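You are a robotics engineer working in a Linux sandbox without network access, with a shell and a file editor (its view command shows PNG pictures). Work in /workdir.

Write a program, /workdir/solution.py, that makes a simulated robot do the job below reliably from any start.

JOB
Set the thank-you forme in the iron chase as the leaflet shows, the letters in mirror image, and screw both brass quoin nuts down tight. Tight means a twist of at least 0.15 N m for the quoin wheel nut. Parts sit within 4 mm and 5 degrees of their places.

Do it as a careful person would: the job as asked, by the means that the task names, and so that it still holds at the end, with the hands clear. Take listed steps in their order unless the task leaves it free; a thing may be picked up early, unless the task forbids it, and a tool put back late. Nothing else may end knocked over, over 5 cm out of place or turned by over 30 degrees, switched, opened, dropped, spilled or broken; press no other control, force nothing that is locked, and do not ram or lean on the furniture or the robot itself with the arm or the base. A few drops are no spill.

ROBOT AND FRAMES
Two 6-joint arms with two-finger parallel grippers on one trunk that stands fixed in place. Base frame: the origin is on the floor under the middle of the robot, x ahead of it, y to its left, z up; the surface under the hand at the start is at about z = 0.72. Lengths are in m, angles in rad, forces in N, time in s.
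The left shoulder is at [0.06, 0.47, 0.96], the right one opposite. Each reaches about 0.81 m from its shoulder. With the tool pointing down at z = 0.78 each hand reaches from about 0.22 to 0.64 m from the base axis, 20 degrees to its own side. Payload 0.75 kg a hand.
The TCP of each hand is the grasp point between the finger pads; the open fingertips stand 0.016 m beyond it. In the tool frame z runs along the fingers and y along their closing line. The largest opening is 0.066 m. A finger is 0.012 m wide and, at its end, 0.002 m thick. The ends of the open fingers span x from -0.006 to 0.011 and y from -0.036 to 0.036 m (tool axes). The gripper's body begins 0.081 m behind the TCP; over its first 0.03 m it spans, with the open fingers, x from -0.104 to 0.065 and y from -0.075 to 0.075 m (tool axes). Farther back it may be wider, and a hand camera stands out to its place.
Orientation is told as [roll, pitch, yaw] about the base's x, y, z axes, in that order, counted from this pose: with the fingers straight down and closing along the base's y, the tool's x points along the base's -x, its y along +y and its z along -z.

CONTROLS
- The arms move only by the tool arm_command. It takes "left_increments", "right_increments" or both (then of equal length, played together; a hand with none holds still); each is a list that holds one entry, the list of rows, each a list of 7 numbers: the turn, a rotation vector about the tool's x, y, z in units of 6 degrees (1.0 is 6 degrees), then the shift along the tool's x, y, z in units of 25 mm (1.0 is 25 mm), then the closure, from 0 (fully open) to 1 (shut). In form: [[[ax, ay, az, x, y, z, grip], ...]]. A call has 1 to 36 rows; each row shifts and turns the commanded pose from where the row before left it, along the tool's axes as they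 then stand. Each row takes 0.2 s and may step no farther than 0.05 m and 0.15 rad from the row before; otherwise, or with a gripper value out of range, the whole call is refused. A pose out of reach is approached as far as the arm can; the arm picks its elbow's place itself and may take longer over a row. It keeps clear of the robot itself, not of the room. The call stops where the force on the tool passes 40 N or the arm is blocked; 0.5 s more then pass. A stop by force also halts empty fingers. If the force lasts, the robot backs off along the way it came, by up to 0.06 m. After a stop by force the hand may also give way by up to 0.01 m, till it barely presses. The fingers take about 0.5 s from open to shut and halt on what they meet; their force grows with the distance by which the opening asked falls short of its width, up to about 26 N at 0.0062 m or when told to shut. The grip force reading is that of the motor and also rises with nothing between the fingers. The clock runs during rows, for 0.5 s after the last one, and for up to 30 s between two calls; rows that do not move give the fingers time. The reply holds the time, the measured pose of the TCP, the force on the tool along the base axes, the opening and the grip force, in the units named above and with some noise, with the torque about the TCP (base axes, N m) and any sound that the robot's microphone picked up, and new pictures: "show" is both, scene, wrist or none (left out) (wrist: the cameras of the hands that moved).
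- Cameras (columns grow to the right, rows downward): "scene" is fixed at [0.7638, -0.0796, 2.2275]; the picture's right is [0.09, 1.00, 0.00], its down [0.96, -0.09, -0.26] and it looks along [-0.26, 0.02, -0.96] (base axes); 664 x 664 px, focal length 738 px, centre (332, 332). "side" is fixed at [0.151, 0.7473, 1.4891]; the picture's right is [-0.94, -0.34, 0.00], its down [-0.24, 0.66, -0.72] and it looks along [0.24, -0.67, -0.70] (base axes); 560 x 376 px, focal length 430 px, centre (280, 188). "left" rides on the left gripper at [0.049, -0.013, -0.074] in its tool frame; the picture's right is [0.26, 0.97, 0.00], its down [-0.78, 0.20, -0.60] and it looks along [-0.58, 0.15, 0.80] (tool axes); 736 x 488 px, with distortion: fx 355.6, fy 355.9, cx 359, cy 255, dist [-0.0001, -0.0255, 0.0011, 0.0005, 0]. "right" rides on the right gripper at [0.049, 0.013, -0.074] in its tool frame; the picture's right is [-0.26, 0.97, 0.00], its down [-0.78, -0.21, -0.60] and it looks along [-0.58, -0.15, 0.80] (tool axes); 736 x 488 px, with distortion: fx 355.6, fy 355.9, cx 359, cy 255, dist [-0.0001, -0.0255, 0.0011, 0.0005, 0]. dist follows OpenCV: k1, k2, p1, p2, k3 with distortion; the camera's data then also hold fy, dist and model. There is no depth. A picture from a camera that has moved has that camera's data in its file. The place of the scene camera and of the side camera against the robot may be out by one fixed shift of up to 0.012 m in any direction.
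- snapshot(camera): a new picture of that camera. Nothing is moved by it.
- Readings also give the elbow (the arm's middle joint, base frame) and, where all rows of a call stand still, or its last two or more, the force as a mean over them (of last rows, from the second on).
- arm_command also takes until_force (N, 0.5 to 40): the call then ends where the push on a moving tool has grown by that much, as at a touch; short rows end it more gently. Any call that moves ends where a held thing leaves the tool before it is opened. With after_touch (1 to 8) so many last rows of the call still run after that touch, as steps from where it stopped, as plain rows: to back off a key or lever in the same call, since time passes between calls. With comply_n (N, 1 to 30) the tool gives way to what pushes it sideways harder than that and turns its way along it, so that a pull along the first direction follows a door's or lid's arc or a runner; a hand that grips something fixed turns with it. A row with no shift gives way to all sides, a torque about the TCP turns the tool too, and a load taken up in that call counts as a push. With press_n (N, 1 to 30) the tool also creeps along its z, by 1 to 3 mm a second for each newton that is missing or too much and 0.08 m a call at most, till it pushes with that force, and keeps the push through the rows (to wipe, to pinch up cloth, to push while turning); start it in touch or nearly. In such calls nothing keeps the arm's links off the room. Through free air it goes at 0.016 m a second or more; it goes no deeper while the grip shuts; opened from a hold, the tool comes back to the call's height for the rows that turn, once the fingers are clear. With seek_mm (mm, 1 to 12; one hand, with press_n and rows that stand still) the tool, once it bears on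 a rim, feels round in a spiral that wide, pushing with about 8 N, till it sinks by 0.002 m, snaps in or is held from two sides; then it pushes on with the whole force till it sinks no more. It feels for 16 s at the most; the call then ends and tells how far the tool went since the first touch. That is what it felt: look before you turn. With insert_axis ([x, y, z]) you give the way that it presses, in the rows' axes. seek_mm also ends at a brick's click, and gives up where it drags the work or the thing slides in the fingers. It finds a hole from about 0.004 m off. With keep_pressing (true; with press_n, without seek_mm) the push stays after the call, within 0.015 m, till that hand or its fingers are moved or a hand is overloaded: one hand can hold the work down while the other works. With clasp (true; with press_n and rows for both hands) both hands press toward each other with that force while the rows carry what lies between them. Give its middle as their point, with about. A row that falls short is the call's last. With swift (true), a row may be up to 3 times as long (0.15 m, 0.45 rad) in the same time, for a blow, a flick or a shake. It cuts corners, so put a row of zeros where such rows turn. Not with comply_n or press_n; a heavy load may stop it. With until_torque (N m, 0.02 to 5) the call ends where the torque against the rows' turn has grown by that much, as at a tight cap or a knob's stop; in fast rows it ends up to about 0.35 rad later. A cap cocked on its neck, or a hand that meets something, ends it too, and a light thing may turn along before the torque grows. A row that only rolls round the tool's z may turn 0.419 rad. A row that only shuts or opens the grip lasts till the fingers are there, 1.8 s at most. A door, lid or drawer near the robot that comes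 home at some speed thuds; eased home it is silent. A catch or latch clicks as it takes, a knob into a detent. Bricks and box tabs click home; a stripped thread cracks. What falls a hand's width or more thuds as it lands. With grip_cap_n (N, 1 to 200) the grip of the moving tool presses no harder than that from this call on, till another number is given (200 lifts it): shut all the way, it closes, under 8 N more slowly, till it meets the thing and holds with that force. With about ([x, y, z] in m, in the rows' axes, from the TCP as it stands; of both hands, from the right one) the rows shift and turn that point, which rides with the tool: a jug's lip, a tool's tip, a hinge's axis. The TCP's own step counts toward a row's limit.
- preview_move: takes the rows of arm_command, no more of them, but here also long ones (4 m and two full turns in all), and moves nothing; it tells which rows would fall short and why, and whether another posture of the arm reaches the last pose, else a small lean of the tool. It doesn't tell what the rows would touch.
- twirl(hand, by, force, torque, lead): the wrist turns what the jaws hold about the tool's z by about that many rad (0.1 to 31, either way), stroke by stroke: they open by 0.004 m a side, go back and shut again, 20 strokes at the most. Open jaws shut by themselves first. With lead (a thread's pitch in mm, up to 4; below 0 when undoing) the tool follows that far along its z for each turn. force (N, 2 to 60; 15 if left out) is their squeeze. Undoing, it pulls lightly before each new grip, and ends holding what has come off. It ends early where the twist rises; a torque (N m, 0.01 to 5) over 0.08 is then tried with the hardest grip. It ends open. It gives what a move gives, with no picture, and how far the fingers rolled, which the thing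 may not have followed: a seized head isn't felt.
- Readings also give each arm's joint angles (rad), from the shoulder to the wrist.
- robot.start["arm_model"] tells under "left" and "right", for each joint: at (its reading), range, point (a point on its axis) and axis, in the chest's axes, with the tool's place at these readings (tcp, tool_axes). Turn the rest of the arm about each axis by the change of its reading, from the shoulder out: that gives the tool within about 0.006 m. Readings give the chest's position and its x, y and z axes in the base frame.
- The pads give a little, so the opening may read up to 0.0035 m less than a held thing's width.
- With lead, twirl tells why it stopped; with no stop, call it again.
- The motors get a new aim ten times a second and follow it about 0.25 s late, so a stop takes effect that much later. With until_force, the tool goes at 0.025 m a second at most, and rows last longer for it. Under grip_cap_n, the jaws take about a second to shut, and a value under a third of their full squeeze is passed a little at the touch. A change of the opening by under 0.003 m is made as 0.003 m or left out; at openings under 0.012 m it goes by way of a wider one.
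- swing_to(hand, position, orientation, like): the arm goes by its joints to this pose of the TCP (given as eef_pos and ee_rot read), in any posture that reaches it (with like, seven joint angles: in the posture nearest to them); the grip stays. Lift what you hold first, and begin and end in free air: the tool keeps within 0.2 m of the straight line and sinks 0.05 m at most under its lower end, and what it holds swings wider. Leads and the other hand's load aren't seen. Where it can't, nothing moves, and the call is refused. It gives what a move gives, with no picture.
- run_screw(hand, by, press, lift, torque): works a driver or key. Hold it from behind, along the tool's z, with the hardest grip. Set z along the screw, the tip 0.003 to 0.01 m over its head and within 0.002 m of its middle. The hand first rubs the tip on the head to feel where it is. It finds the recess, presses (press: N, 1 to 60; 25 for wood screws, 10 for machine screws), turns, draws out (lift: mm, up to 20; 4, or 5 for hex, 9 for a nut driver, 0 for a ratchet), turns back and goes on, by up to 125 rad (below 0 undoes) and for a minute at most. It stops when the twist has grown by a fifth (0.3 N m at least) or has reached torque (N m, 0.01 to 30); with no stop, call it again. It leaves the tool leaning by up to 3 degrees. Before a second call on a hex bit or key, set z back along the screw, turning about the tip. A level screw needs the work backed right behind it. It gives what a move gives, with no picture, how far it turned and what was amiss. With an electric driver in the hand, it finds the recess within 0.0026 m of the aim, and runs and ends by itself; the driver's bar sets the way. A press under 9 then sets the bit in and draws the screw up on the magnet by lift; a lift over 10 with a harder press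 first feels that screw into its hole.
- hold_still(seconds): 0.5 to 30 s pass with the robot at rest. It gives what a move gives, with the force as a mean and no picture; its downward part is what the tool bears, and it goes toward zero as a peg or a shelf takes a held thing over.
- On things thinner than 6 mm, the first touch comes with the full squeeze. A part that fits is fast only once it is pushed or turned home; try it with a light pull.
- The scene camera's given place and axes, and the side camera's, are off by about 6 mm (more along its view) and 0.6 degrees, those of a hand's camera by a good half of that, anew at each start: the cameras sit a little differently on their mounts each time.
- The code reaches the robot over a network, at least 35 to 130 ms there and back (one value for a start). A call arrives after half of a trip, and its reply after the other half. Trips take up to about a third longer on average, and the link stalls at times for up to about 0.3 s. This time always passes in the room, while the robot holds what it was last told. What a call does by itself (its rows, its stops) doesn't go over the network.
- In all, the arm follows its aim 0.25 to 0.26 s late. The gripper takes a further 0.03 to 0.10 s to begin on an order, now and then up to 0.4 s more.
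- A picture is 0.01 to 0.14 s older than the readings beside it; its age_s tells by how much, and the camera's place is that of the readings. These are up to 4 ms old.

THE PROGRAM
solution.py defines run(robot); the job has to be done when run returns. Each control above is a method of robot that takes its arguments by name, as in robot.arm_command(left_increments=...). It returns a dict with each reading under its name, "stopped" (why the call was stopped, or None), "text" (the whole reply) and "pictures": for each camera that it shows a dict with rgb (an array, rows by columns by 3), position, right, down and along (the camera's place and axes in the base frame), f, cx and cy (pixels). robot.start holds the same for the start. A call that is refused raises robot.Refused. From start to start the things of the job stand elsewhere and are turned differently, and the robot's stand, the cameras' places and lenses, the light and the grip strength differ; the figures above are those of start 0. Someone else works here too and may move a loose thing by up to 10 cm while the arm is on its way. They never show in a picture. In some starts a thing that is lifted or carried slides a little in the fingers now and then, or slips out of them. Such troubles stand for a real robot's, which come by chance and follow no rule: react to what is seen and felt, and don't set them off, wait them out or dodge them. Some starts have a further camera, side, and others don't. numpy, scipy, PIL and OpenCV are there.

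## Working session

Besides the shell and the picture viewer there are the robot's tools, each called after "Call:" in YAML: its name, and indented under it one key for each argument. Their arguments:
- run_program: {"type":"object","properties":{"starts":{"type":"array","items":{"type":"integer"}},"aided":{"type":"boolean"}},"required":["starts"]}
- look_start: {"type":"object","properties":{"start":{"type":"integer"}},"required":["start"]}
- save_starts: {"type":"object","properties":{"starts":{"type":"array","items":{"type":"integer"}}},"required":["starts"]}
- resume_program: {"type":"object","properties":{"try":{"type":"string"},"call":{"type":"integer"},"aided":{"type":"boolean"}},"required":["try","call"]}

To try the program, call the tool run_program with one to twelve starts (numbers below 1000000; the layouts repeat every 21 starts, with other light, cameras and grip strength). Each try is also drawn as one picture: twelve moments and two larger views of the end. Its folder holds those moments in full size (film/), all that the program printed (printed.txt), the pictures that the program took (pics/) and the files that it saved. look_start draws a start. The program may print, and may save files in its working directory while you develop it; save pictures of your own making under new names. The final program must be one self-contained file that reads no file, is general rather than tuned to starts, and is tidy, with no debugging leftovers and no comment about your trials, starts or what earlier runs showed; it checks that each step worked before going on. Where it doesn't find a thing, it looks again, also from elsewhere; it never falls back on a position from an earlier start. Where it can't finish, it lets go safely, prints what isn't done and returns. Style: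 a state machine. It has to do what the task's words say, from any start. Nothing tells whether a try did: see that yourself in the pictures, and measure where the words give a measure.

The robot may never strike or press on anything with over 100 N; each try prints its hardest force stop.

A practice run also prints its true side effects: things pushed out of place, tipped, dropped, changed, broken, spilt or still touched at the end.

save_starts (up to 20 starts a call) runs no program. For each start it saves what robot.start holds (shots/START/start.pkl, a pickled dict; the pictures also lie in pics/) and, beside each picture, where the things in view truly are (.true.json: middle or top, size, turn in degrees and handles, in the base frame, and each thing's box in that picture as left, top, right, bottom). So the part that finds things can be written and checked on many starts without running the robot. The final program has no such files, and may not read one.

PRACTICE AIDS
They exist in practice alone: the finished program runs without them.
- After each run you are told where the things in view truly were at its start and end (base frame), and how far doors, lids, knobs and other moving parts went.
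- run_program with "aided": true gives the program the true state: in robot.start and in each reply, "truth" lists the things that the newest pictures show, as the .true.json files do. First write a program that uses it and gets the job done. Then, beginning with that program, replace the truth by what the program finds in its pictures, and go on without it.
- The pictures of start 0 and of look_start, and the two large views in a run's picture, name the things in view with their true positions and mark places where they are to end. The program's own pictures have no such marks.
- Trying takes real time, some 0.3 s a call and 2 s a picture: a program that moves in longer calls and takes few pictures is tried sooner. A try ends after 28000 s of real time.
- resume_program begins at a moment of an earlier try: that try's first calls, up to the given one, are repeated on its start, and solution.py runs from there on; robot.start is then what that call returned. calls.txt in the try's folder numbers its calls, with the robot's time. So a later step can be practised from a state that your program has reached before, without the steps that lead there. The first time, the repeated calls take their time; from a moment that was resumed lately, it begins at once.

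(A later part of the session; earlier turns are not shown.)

View /workdir/tmp/m0.png

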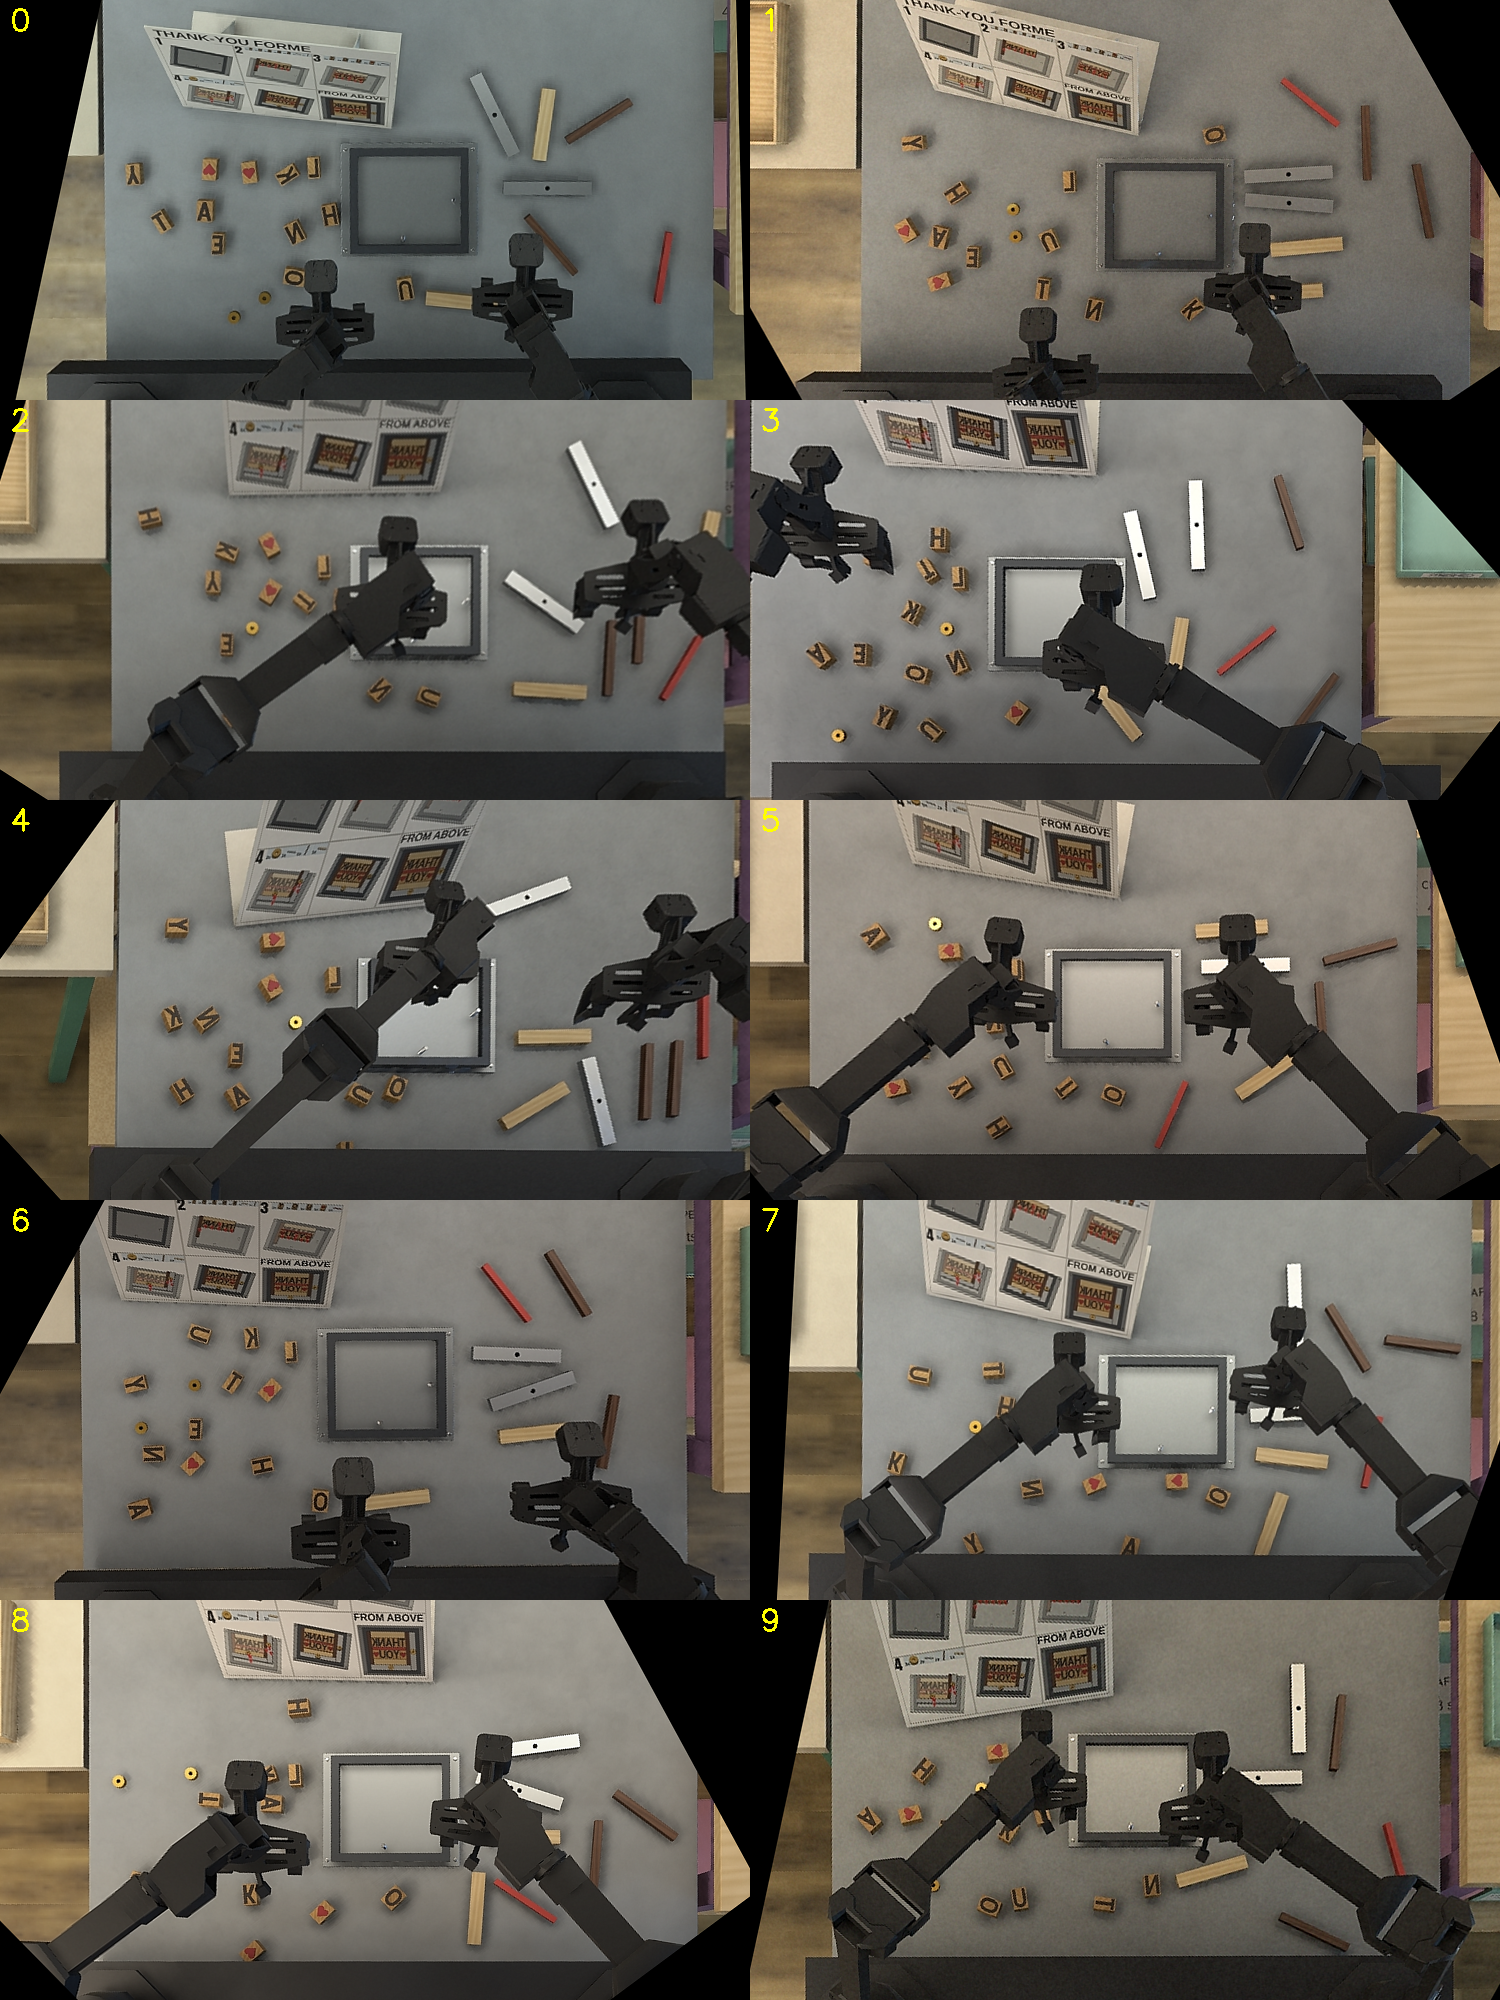

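View /workdir/tmp/m1.png

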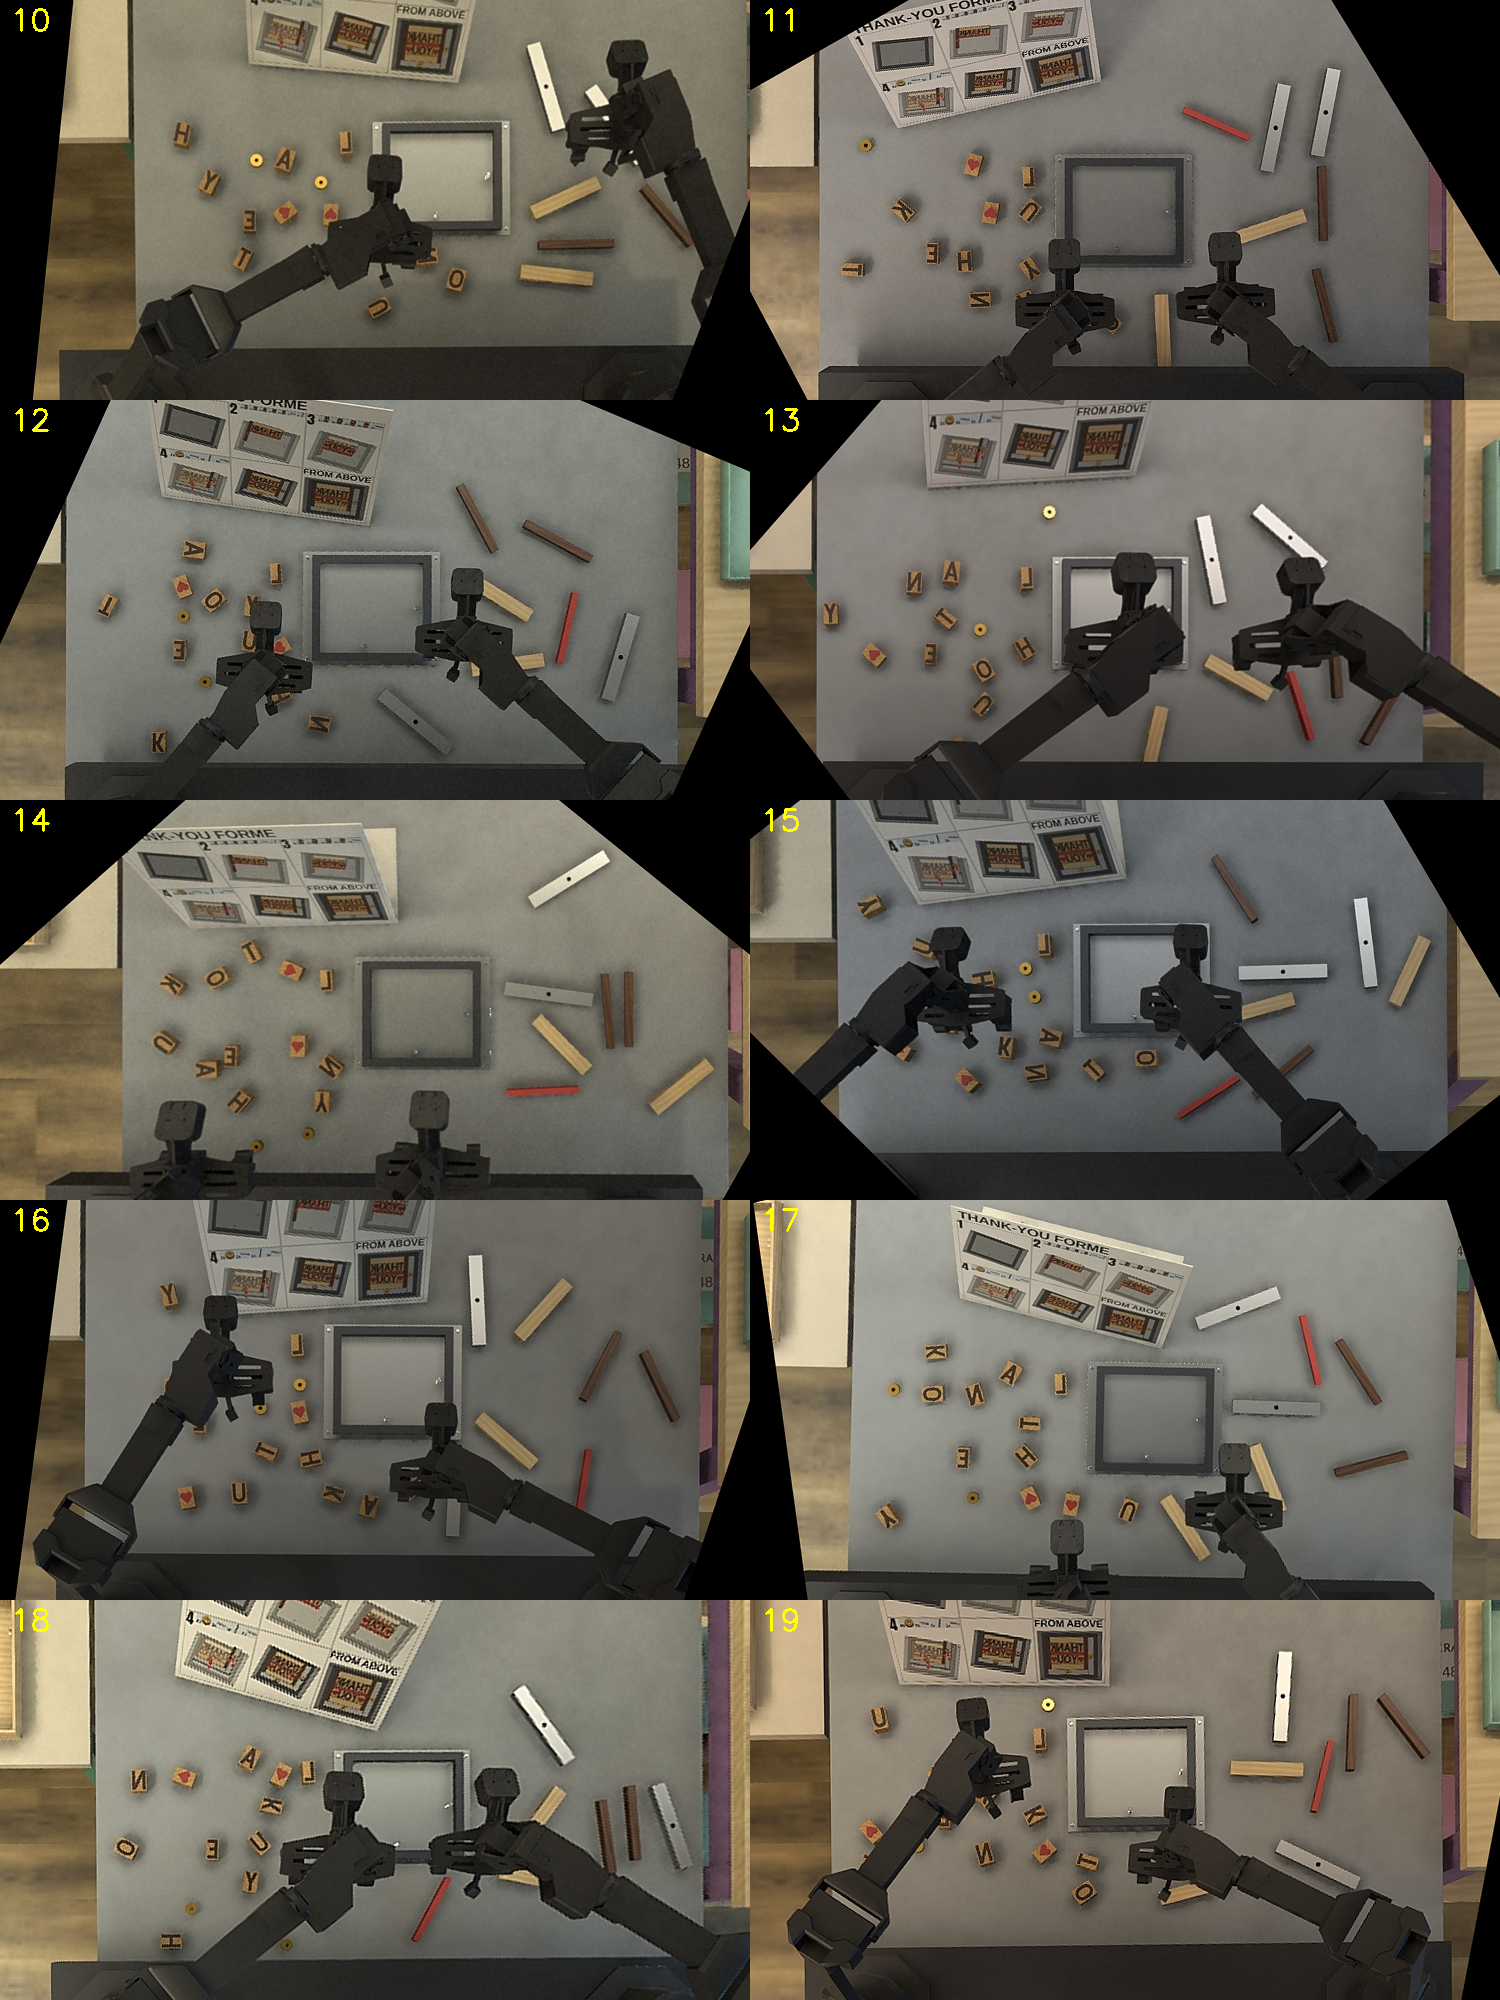

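```bash
cd /workdir; cat > dev/base0.py <<'E'
import numpy as np, cv2, pickle
from scipy.spatial.transform import Rotation as Rot
R0=np.diag([-1.,1,-1])
def rpy2R(r): return Rot.from_euler('xyz',r).as_matrix()@R0
def R2rpy(R): return Rot.from_matrix(R@R0).as_euler('xyz')
class Arm:
    def __init__(s,robot,side):
        s.r=robot; s.side=side; s.last=robot.start; s.g=0
        s.p,s.R=s.pose()
    def pose(s): return np.array(s.last[s.side+'_eef_pos']), rpy2R(s.last[s.side+'_ee_rot'])
    def rows(s,p,R,step=0.04,turn=0.14,g=None,hold=0):
        if g is not None: s.g=g
        rv=Rot.from_matrix(s.R.T@R).as_rotvec(); d=np.array(p)-s.p
        n=int(max(1,np.ceil(np.linalg.norm(d)/step),np.ceil(np.linalg.norm(rv)/turn)))
        out=[]; Rc=s.R
        for i in range(n):
            out.append([*(rv/n/np.radians(6)),*(Rc.T@d/n/0.025),s.g])
            Rc=Rc@Rot.from_rotvec(rv/n).as_matrix()
        out+=[[0,0,0,0,0,0,s.g]]*hold
        s.p=np.array(p,float); s.R=R
        return [[float(v) for v in r] for r in out]
    def go(s,p,R,show=None,step=0.04,turn=0.14,g=None,hold=0,**k):
        rows=s.rows(p,R,step,turn,g,hold)
        if show: k['show']=show
        s.last=s.r.arm_command(**{s.side+'_increments':[rows]},**k)
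        pm,Rm=s.pose()
        print(s.side,'cmd',np.round(p,4),np.round(R2rpy(R),3),'err mm',np.round((pm-p)*1000,1),'deg',np.round(np.degrees(Rot.from_matrix(Rm@R.T).as_rotvec()),2),s.last['stopped'],s.last[s.side+'_contact_force'],s.last['time_s'])
        return s.last
E
cat dev/base0.py > solution.py; cat >> solution.py <<'E'
def run(robot):
    L=Arm(robot,'left'); Rr=Arm(robot,'right')
    log=[]
    r=Rr.go([0.35,-0.4,1.0],rpy2R([0,0,0]),hold=2); print(r['text']); print(r.keys())
    for p,rpy in [([0.52,0.22,0.97],[0,-0.35,-0.27]),([0.60,0.30,0.93],[0,-0.35,-0.27]),([0.60,0.18,0.93],[0,-0.35,-0.27]),([0.58,0.05,0.93],[0,-0.35,-0.27]),
                  ([0.58,0.05,0.83],[0,-0.35,-0.27]),([0.58,0.18,0.83],[0,-0.35,-0.27]),([0.60,0.30,0.83],[0,-0.35,-0.27]),
                  ([0.45,0.1,0.9],[0,0,0]),([0.42,-0.05,0.87],[0,0,-0.27]),([0.42,-0.05,0.80],[0,0,-0.27])]:
        r=L.go(p,rpy2R(rpy),show='wrist',hold=3); log.append(r)
    print(r['text'])
    pickle.dump(log,open('log.pkl','wb'))
E
```

```text
(no output)
```

Call:
run_program:
  starts: [0]
  aided: true

```text
start 0: the program ran to its end; ended at 21 s after 11 calls; force stops 0; side effects: none; picture: runs/002_start0/film.png
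truly, at the start (base frame, m): wood letter o block middle [0.328, 0.155, 0.732], turned 169.0 degrees; wood letter t block middle [0.44, 0.419, 0.732], turned -59.0 degrees; wood heart ornament middle [0.538, 0.243, 0.732], turned -84.0 degrees; wood letter n block middle [0.418, 0.153, 0.732], turned -64.0 degrees; wood letter u block middle [0.304, -0.067, 0.732], turned 99.0 degrees; wood letter k block middle [0.533, 0.168, 0.732], turned -148.0 degrees; wood letter a block middle [0.461, 0.332, 0.732], turned -92.0 degrees; wood heart ornament middle [0.544, 0.322, 0.732], turned 86.0 degrees; wood letter h block middle [0.452, 0.083, 0.732], turned -80.0 degrees; wood letter y block middle [0.535, 0.474, 0.732], turned 93.0 degrees; wide furniture block middle [0.276, -0.18, 0.727], turned 84.0 degrees; wide furniture block middle [0.631, -0.345, 0.727], turned -8.0 degrees; narrow furniture block middle [0.388, -0.36, 0.727], turned 130.0 degrees; narrow furniture block middle [0.637, -0.455, 0.727], turned 32.0 degrees; reglet strip middle [0.342, -0.585, 0.727], turned 170.0 degrees; quoin bar middle [0.503, -0.351, 0.727], turned -90.0 degrees
truly, at the end (base frame, m): wood letter o block middle [0.328, 0.155, 0.732], turned 169.0 degrees; wood letter t block middle [0.44, 0.419, 0.732], turned -59.0 degrees; wood heart ornament middle [0.538, 0.243, 0.732], turned -84.0 degrees; wood letter n block middle [0.418, 0.153, 0.732], turned -64.0 degrees; wood letter u block middle [0.304, -0.067, 0.732], turned 99.0 degrees; wood letter k block middle [0.533, 0.168, 0.732], turned -148.0 degrees; wood letter a block middle [0.461, 0.332, 0.732], turned -92.0 degrees; wood heart ornament middle [0.544, 0.322, 0.732], turned 86.0 degrees; wood letter h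 block middle [0.452, 0.083, 0.732], turned -80.0 degrees; wood letter y block middle [0.535, 0.474, 0.732], turned 93.0 degrees; wide furniture block middle [0.276, -0.18, 0.727], turned 84.0 degrees; wide furniture block middle [0.631, -0.345, 0.727], turned -8.0 degrees; narrow furniture block middle [0.388, -0.36, 0.727], turned 130.0 degrees; narrow furniture block middle [0.637, -0.455, 0.727], turned 32.0 degrees; reglet strip middle [0.342, -0.585, 0.727], turned 170.0 degrees; quoin bar middle [0.503, -0.351, 0.727], turned -90.0 degrees
f_pos', 'left_ee_rot', 'left_contact_force', 'left_mean force', 'left_ft_torque', 'left_grip_width', 'left_gripper_force', 'left_joint angles', 'left_elbow', 'right_eef_pos', 'right_ee_rot', 'right_contact_force', 'right_mean force', 'right_ft_torque', 'right_grip_width', 'right_gripper_force', 'right_joint angles', 'right_elbow', "right joints allow a turn about the tool's z of", 'chest position', 'chest axes', 'truth', 'pictures'])
left cmd [0.52 0.22 0.97] [ 0.   -0.35 -0.27] err mm [  2.5  -0.7 -10.8] deg [0.26 1.36 0.36] None [11.4, -6.8, 0.4] 4.2
left cmd [0.6  0.3  0.93] [ 0.   -0.35 -0.27] err mm [-2.  -0.5 -2.7] deg [-0.5   0.61  0.34] None [-9.7, 3.8, -0.1] 6.0
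left cmd [0.6  0.18 0.93] [ 0.   -0.35 -0.27] err mm [-0.3 -3.  -1.2] deg [-0.44  0.42 -0.2 ] None [-11.0, 5.9, -1.5] 7.8
left cmd [0.58 0.05 0.93] [ 0.   -0.35 -0.27] err mm [ 4.7 37.8  2.8] deg [-0.68 -0.05 -0.41] None [-5.5, 4.0, 1.1] 9.1
left cmd [0.58 0.05 0.83] [ 0.   -0.35 -0.27] err mm [ 3.8 39.7 -3.5] deg [-0.09  0.68 -0.04] None [7.7, -6.0, 1.2] 10.9
left cmd [0.58 0.18 0.83] [ 0.   -0.35 -0.27] err mm [  4.   43.3 -13.4] deg [0.2  1.55 0.38] None [13.4, -6.3, -4.0] 12.9
left cmd [0.6  0.3  0.83] [ 0.   -0.35 -0.27] err mm [  4.3  40.3 -14.3] deg [-0.33  1.69  0.31] None [11.5, -2.6, -3.7] 14.9
left cmd [0.45 0.1  0.9 ] [0. 0. 0.] err mm [ 7.5 40.9  1.5] deg [-0.23  0.17 -0.4 ] None [-9.1, 6.8, -2.3] 17.4
left cmd [ 0.42 -0.05  0.87] [ 0.    0.   -0.27] err mm [ 9.3 53.1  5.5] deg [-0.25 -0.05  1.37] None [-3.4, 5.1, 1.4] 19.0
left cmd [ 0.42 -0.05  0.8 ] [ 0.    0.   -0.27] err mm [ 9.  53.2  3.4] deg [0.03 0.11 1.38] None [4.1, -5.5, 0.9] 20.6
time_s: 20.6
left_eef_pos: [0.429, 0.0032, 0.8034]
left_ee_rot: [0.0, 0.002, -0.246]
left_contact_force: [4.1, -5.5, 0.9]
left_mean force: [5.11, -6.59, 0.78]
left_ft_torque: [0.18, 0.15, 0.0]
left_grip_width: 0.066
left_gripper_force: 0.1
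left_joint angles: [0.901, 1.133, 0.0, 0.538, 0.002, 1.471, 0.654]
left_elbow: [0.2441, 0.2373, 1.033]
right_eef_pos: [0.3509, -0.3982, 0.9975]
right_ee_rot: [0.003, 0.007, 0.0]
right_contact_force: [3.5, 0.5, 0.0]
right_mean force: [3.47, 0.96, 0.46]
right_ft_torque: [0.0, 0.08, -0.01]
right_grip_width: 0.066
right_gripper_force: 0.0
right_joint angles: [0.239, -0.168, 0.0, 1.969, 0.005, 1.347, 0.237]
right_elbow: [0.068, -0.468, 1.2659]
left joints allow a turn about the tool's z of: [3.665, -2.269]
chest position: [0.0001, 0.0001, 0.96]
chest axes: [[1.0, 0.0, 0.0], [0.0, 1.0, 0.0], [0.0, 0.0, 1.0]]
```

```bash
cd /workdir; ls runs/002_start0 runs/002_start0/pics; cat runs/002_start0/calls.txt | cut -c1-200; head -c 2500 runs/002_start0/printed.txt
```

```text
runs/002_start0:
calls.txt
film
film.png
log.pkl
pics
printed.txt
solution.py

runs/002_start0/pics:
000_left.json
000_left.png
000_right.json
000_right.png
000_scene.json
000_scene.png
000_side.json
000_side.png
002_left.json
002_left.png
003_left.json
003_left.png
005_left.json
005_left.png
006_left.json
006_left.png
007_left.json
007_left.png
008_left.json
008_left.png
010_left.json
010_left.png
011_left.json
011_left.png
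012_left.json
012_left.png
014_left.json
014_left.png
1 1.8 s arm_command
2 4.2 s arm_command
3 6.0 s arm_command
4 7.8 s arm_command
5 9.1 s arm_command
6 10.9 s arm_command
7 12.9 s arm_command
8 14.9 s arm_command
9 17.4 s arm_command
10 19.0 s arm_command
11 20.6 s arm_command
right cmd [ 0.35 -0.4   1.  ] [0. 0. 0.] err mm [ 1.8  2.3 -2.5] deg [ 0.17  0.52 -0.  ] None [6.1, 1.1, 2.2] 1.8
time_s: 1.8
left_eef_pos: [0.3478, 0.0537, 0.9857]
left_ee_rot: [0.012, 0.01, -0.005]
left_contact_force: [0.5, -0.6, 1.3]
left_mean force: [0.42, -0.88, 0.69]
left_ft_torque: [0.08, 0.16, 0.01]
left_grip_width: 0.066
left_gripper_force: 0.0
left_joint angles: [0.965, 0.559, 0.0, 1.005, 0.002, 1.595, 0.958]
left_elbow: [0.179, 0.298, 1.183]
right_eef_pos: [0.3518, -0.3977, 0.9975]
right_ee_rot: [0.003, 0.009, 0.0]
right_contact_force: [6.1, 1.1, 2.2]
right_mean force: [6.44, 1.36, 2.0]
right_ft_torque: [-0.05, 0.27, -0.03]
right_grip_width: 0.066
right_gripper_force: 0.0
right_joint angles: [0.239, -0.164, 0.0, 1.963, 0.005, 1.349, 0.237]
right_elbow: [0.0699, -0.468, 1.266]
right joints allow a turn about the tool's z of: [2.793, -3.142]
chest position: [0.0001, 0.0001, 0.96]
chest axes: [[1.0, 0.0, 0.0], [0.0, 1.0, 0.0], [0.0, 0.0, 1.0]]
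dict_keys(['stopped', 'text', 'time_s', 'left_eef_pos', 'left_ee_rot', 'left_contact_force', 'left_mean force', 'left_ft_torque', 'left_grip_width', 'left_gripper_force', 'left_joint angles', 'left_elbow', 'right_eef_pos', 'right_ee_rot', 'right_contact_force', 'right_mean force', 'right_ft_torque', 'right_grip_width', 'right_gripper_force', 'right_joint angles', 'right_elbow', "right joints allow a turn about the tool's z of", 'chest position', 'chest axes', 'truth', 'pictures'])
left cmd [0.52 0.22 0.97] [ 0.   -0.35 -0.27] err mm [  2.5  -0.7 -10.8] deg [0.26 1.36 0.36] None [11.4, -6.8, 0.4] 4.2
left cmd [0.6  0.3  0.93] [ 0.   -0.35 -0.27] err mm [-2.  -0.5 -2.7] deg [-0.5   0.61  0.34] None [-9.7, 3.8, -0.1] 6.0
left cmd [0.6  0.18 0.93] [ 0.   -0.35 -0.27] err mm [-0.3 -3.  -1.2] deg [-0.44  0.42 -0.2 ] None [-11.0, 5.9, -1.5] 7.8
left cmd [0.58 0.05 0.93] [ 0.   -0.35 -0.27] err mm [ 4.7 37.8  2.8] deg [-0.68 -0.05 -0.41] None [-5.5, 4.0, 1.1] 9.1
left cmd [0.58 0.05 0.83] [ 0.   -0.35 -0.27] err mm [ 3.8 39.7 -3.5] deg [-0.09  0.68 -0.04] None [7.7, -6.0, 1.2] 10.9
left cmd [0.58 0.18 0.83] [ 0.   -0.35 -0.27] err mm [  4.   43.3 -13.4] deg [0.2  1.55 0.38] None [13.4, -6.3, -4.0] 12.9
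left cmd [0.6  0.3  0.83] [ 0.   -0.35 -0.27] err mm [  4.3  40.3 -14.3] deg [-0.33  1.69  0.31] None [11.5, -2.6, -3.7] 14.9
left cmd [0.45 0.1  0.9 ] [0. 0. 0.] err mm [ 7.5 40.9  1.5] deg [-0.23  0.17 -0.4 ] None [-9.1, 6.8, -2.3] 17.4
left cmd [ 0.42 -0.05  0.87] [ 0.    0.   -0.27] err mm [ 9.3 53.1  5.5] deg [-0.
```

```bash
cd /workdir; python3 -c "
import cv2, numpy as np
ims=[cv2.imread(f'runs/002_start0/pics/{n:03d}_left.png')[::-1,::-1] for n in (2,3,5,6,7,8,10,11,12,14)]
cv2.imwrite('tmp/a.png',np.vstack([np.hstack(ims[0:2]),np.hstack(ims[2:4]),np.hstack(ims[4:6])]))
cv2.imwrite('tmp/b.png',np.vstack([np.hstack(ims[6:8]),np.hstack(ims[8:10])]))
"
```

```text
(no output)
```

View /workdir/tmp/a.png

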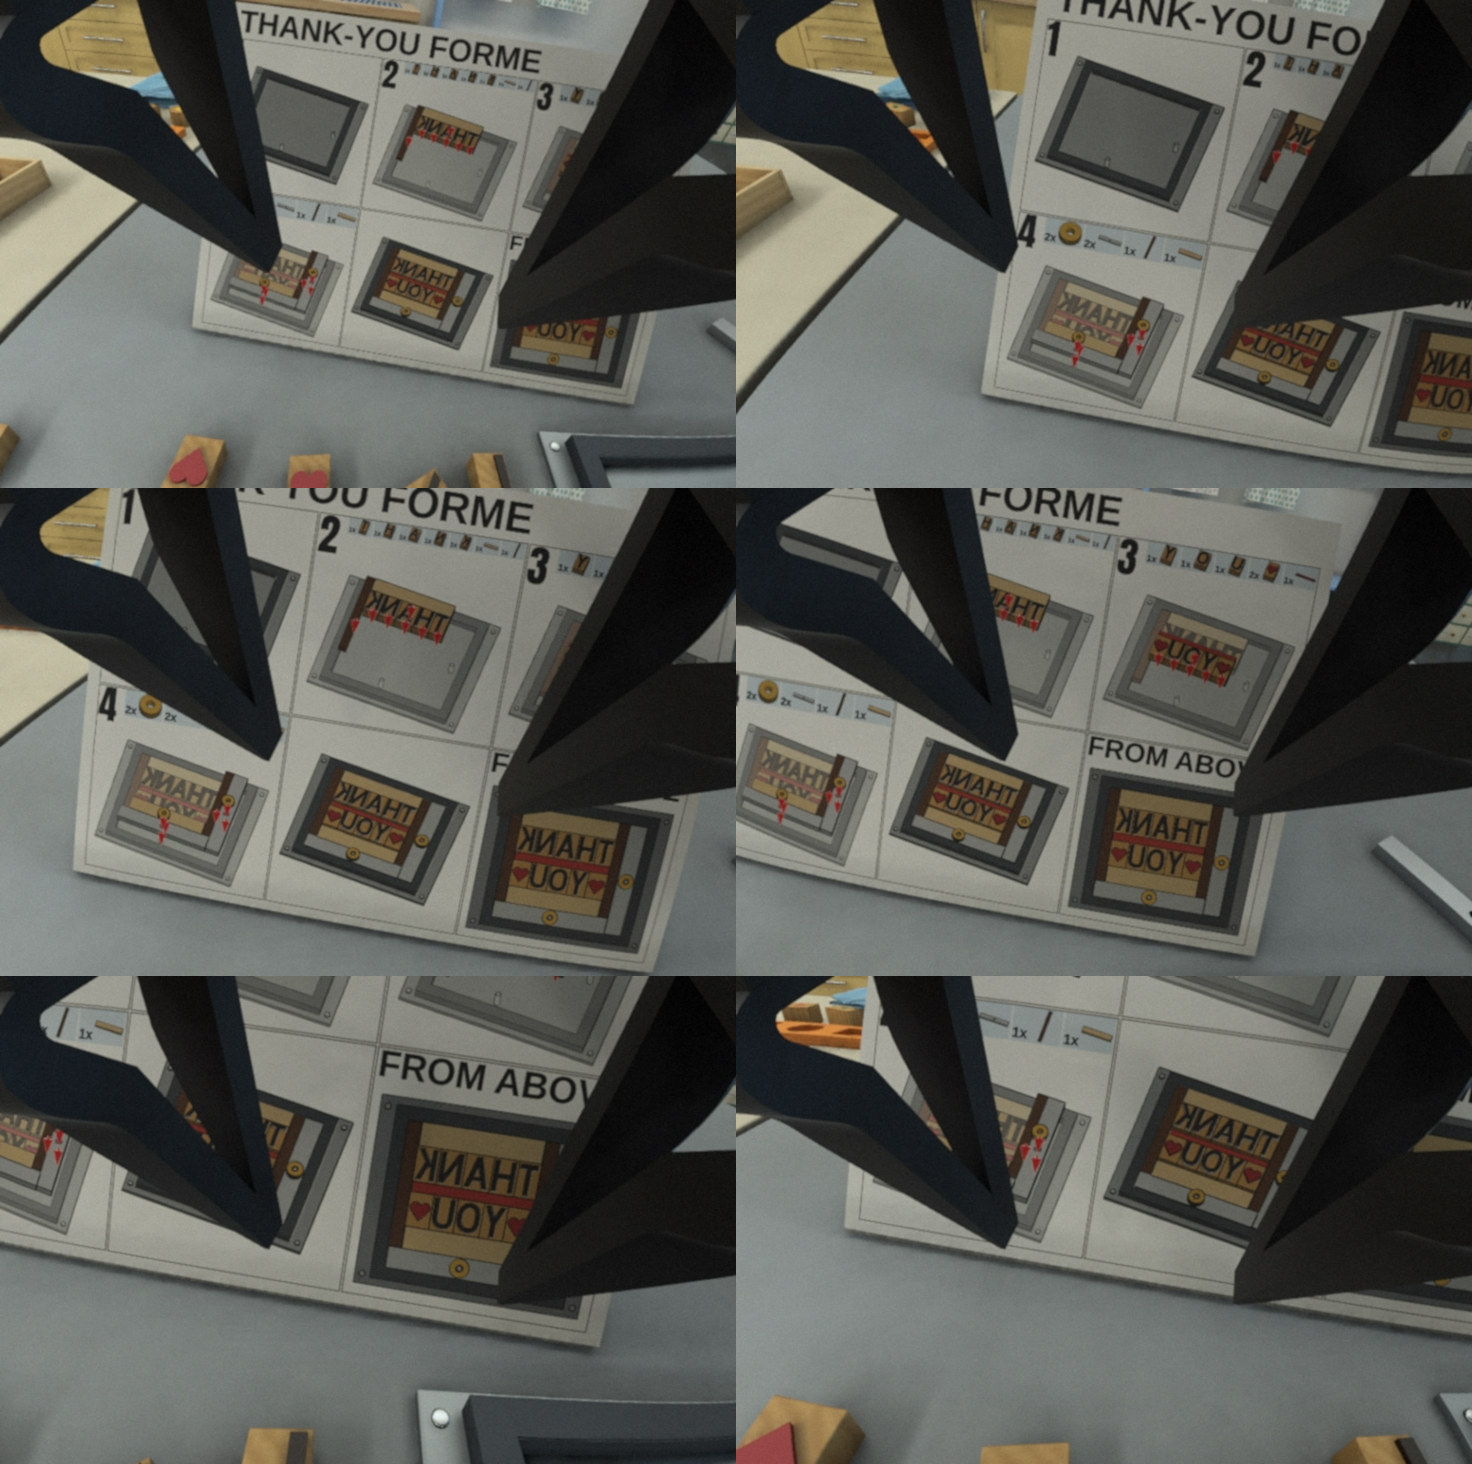

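View /workdir/tmp/b.png

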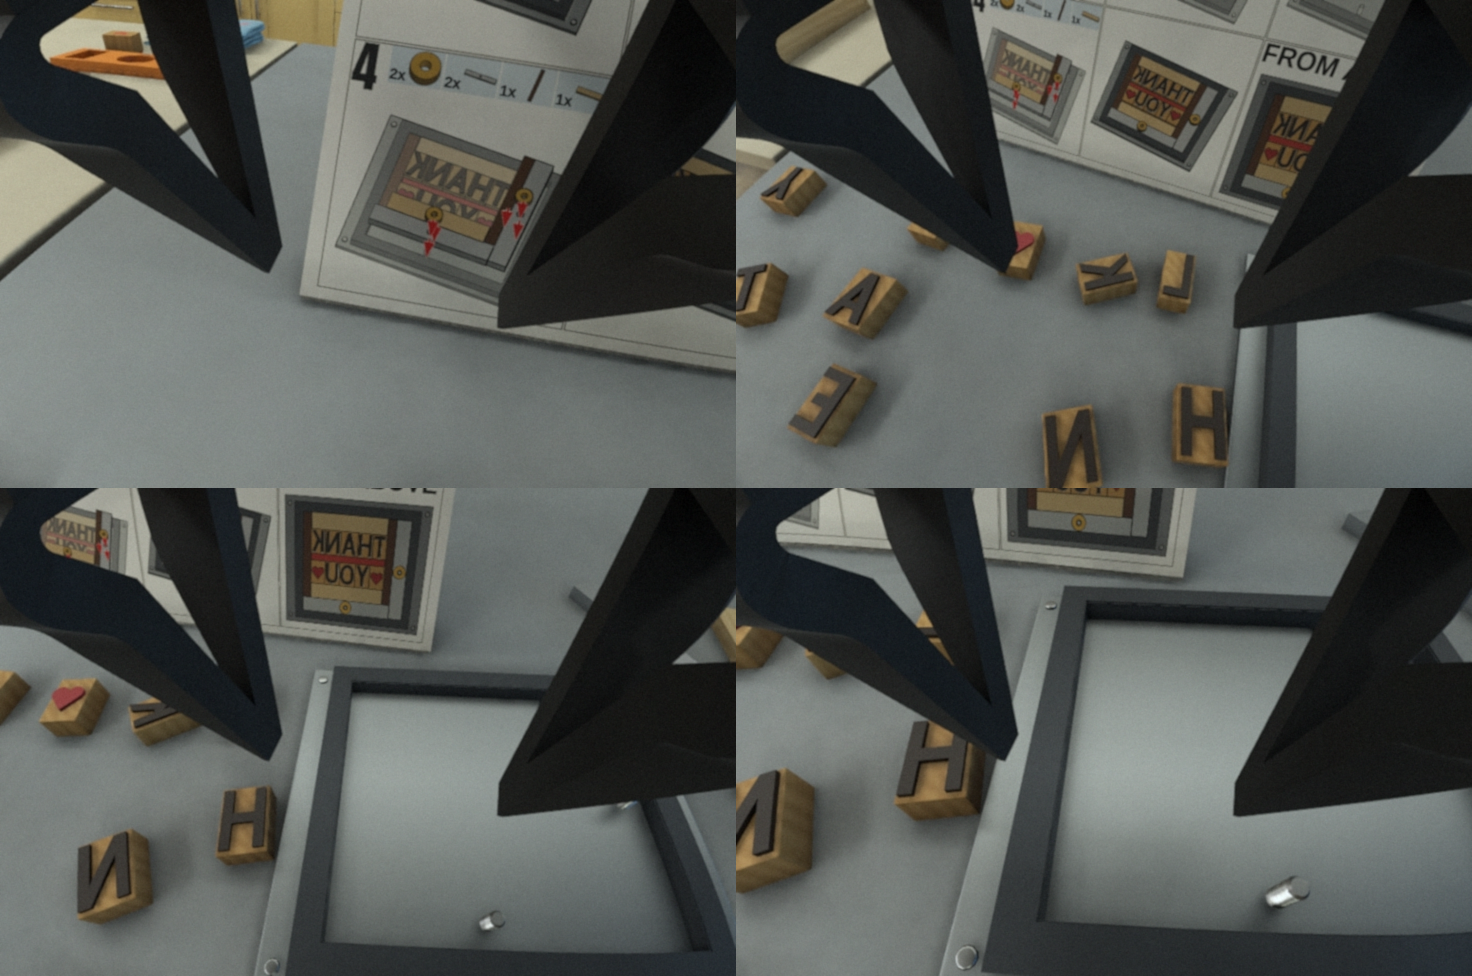

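View /workdir/runs/002_start0/film.png

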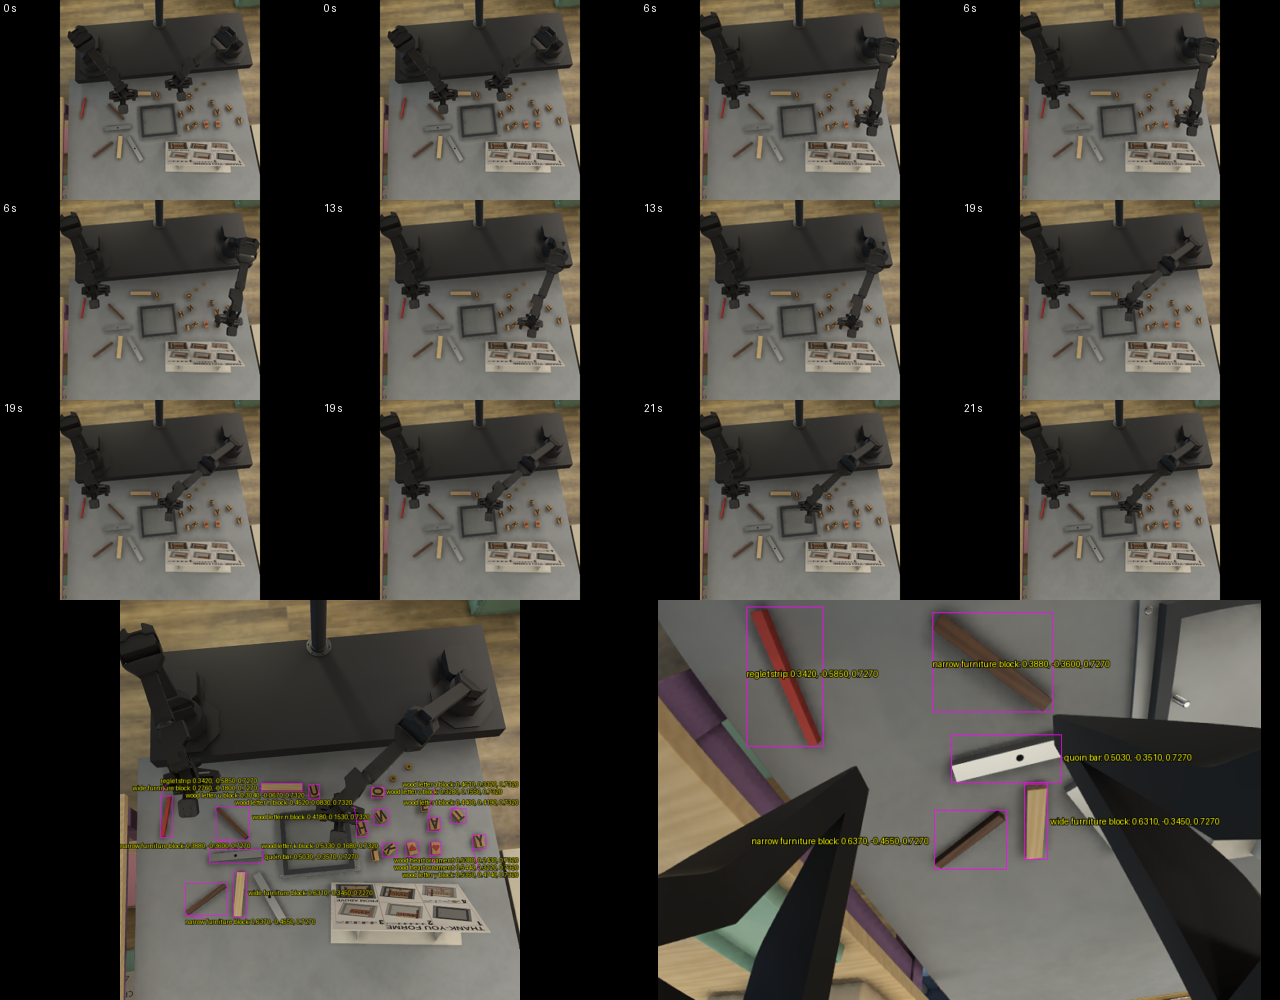

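```bash
cd /workdir; cat dev/base0.py > solution.py; cat >> solution.py <<'E'
def run(robot):
    L=Arm(robot,'left'); Rr=Arm(robot,'right')
    log=[]
    r=Rr.go([0.35,-0.4,1.0],rpy2R([0,0,0]),hold=2)
    for p,rpy in [([0.52,0.22,0.97],[0,-0.35,-0.27]),([0.63,0.10,0.90],[0,-0.75,-0.45]),([0.655,0.09,0.88],[0,-0.85,-0.45]),([0.66,0.075,0.87],[0,-0.85,-0.45]),
                  ([0.68,0.12,0.99],[0,-0.85,-0.45]),([0.70,0.11,0.99],[0,-0.85,-0.45]),([0.71,0.23,0.99],[0,-0.85,-0.45]),([0.66,0.21,0.88],[0,-0.85,-0.45]),([0.68,0.33,0.88],[0,-0.85,-0.45]),([0.5,0.3,0.95],[0,0,0])]:
        r=L.go(p,rpy2R(rpy),show='wrist',hold=3); log.append(r)
    L.go([0.4,0.3,0.95],rpy2R([0,0,0]),show='both',g=1,hold=5)
    r=robot.preview_move(left_increments=[L.rows([0.55,-0.05,0.75],rpy2R([0,0,0]))]); print(r)
    pickle.dump(log,open('log.pkl','wb'))
E
```

```text
(no output)
```

Call:
run_program:
  starts: [0]
  aided: true

```text
start 0: the program ran to its end; ended at 24 s after 13 calls; force stops 0; side effects: none; picture: runs/003_start0/film.png
truly, at the start (base frame, m): wood letter o block middle [0.328, 0.155, 0.732], turned 169.0 degrees; wood letter t block middle [0.44, 0.419, 0.732], turned -59.0 degrees; wood heart ornament middle [0.538, 0.243, 0.732], turned -84.0 degrees; wood letter n block middle [0.418, 0.153, 0.732], turned -64.0 degrees; wood letter u block middle [0.304, -0.067, 0.732], turned 99.0 degrees; wood letter k block middle [0.533, 0.168, 0.732], turned -148.0 degrees; wood letter a block middle [0.461, 0.332, 0.732], turned -92.0 degrees; wood heart ornament middle [0.544, 0.322, 0.732], turned 86.0 degrees; wood letter h block middle [0.452, 0.083, 0.732], turned -80.0 degrees; wood letter y block middle [0.535, 0.474, 0.732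], turned 93.0 degrees; wide furniture block middle [0.276, -0.18, 0.727], turned 84.0 degrees; wide furniture block middle [0.631, -0.345, 0.727], turned -8.0 degrees; narrow furniture block middle [0.388, -0.36, 0.727], turned 130.0 degrees; narrow furniture block middle [0.637, -0.455, 0.727], turned 32.0 degrees; reglet strip middle [0.342, -0.585, 0.727], turned 170.0 degrees; quoin bar middle [0.503, -0.351, 0.727], turned -90.0 degrees
truly, at the end (base frame, m): wood letter o block middle [0.328, 0.155, 0.732], turned 169.0 degrees; wood letter t block middle [0.44, 0.419, 0.732], turned -59.0 degrees; wood heart ornament middle [0.538, 0.243, 0.732], turned -84.0 degrees; wood letter n block middle [0.418, 0.153, 0.732], turned -64.0 degrees; wood letter u block middle [0.304, -0.067, 0.732], turned 99.0 degrees; wood letter k block middle [0.533, 0.168, 0.732], turned -148.0 degrees; wood letter a block middle [0.461, 0.332, 0.732], turned -92.0 degrees; wood heart ornament middle [0.544, 0.322, 0.732], turned 86.0 degrees; wood letter h block middle [0.452, 0.083, 0.732], turned -80.0 degrees; wood letter y block middle [0.535, 0.474, 0.732], turned 93.0 degrees; wide furniture block middle [0.276, -0.18, 0.727], turned 84.0 degrees; wide furniture block middle [0.631, -0.345, 0.727], turned -8.0 degrees; narrow furniture block middle [0.388, -0.36, 0.727], turned 130.0 degrees; narrow furniture block middle [0.637, -0.455, 0.727], turned 32.0 degrees; reglet strip middle [0.342, -0.585, 0.727], turned 170.0 degrees; quoin bar middle [0.503, -0.351, 0.727], turned -90.0 degrees
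015 m and 0.0 rad; no clear posture reaches the last pose from here)', 'truth': [{'name': 'wood letter o block', 'centre': [0.328, 0.155, 0.732], 'size': [0.031, 0.042, 0.023], 'yaw': 169.0, 'tilt': 0, 'foot_top_z': [0.72, 0.743]}, {'name': 'wood letter t block', 'centre': [0.44, 0.419, 0.732], 'size': [0.025, 0.042, 0.023], 'yaw': -59.0, 'tilt': 0, 'foot_top_z': [0.72, 0.743]}, {'name': 'wood heart ornament', 'centre': [0.538, 0.243, 0.732], 'size': [0.028, 0.042, 0.023], 'yaw': -84.0, 'tilt': 0, 'foot_top_z': [0.72, 0.743]}, {'name': 'wood letter n block', 'centre': [0.418, 0.153, 0.732], 'size': [0.03, 0.042, 0.023], 'yaw': -64.0, 'tilt': 0, 'foot_top_z': [0.72, 0.743]}, {'name': 'wood letter u block', 'centre': [0.304, -0.067, 0.732], 'size': [0.029, 0.042, 0.023], 'yaw': 99.0, 'tilt': 0, 'foot_top_z': [0.72, 0.743]}, {'name': 'wood letter k block', 'centre': [0.533, 0.168, 0.732], 'size': [0.027, 0.042, 0.023], 'yaw': -148.0, 'tilt': 0, 'foot_top_z': [0.72, 0.743]}, {'name': 'wood letter a block', 'centre': [0.461, 0.332, 0.732], 'size': [0.032, 0.042, 0.023], 'yaw': -92.0, 'tilt': 0, 'foot_top_z': [0.72, 0.743]}, {'name': 'wood heart ornament', 'centre': [0.544, 0.322, 0.732], 'size': [0.028, 0.042, 0.023], 'yaw': 86.0, 'tilt': 0, 'foot_top_z': [0.72, 0.743]}, {'name': 'wood letter h block', 'centre': [0.452, 0.083, 0.732], 'size': [0.03, 0.042, 0.023], 'yaw': -80.0, 'tilt': 0, 'foot_top_z': [0.72, 0.743]}, {'name': 'wood letter y block', 'centre': [0.535, 0.474, 0.732], 'size': [0.028, 0.042, 0.023], 'yaw': 93.0, 'tilt': 0, 'foot_top_z': [0.72, 0.743]}, {'name': 'wide furniture block', 'centre': [0.276, -0.18, 0.727], 'size': [0.144, 0.027, 0.014], 'yaw': 84.0, 'tilt': 0, 'foot_top_z': [0.72, 0.734]}, {'name': 'wide furniture block', 'centre': [0.631, -0.345, 0.727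], 'size': [0.144, 0.027, 0.014], 'yaw': -8.0, 'tilt': 0, 'foot_top_z': [0.72, 0.734]}, {'name': 'narrow furniture block', 'centre': [0.388, -0.36, 0.727], 'size': [0.016, 0.15, 0.014], 'yaw': 130.0, 'tilt': 0, 'foot_top_z': [0.72, 0.734]}, {'name': 'narrow furniture block', 'centre': [0.637, -0.455, 0.727], 'size': [0.016, 0.15, 0.014], 'yaw': 32.0, 'tilt': 0, 'foot_top_z': [0.72, 0.734]}, {'name': 'reglet strip', 'centre': [0.342, -0.585, 0.727], 'size': [0.144, 0.012, 0.014], 'yaw': 170.0, 'tilt': 0, 'foot_top_z': [0.72, 0.734]}, {'name': 'quoin bar', 'centre': [0.503, -0.351, 0.727], 'size': [0.176, 0.026, 0.014], 'yaw': -90.0, 'tilt': 0, 'foot_top_z': [0.72, 0.734]}], 'pictures': {}}
```

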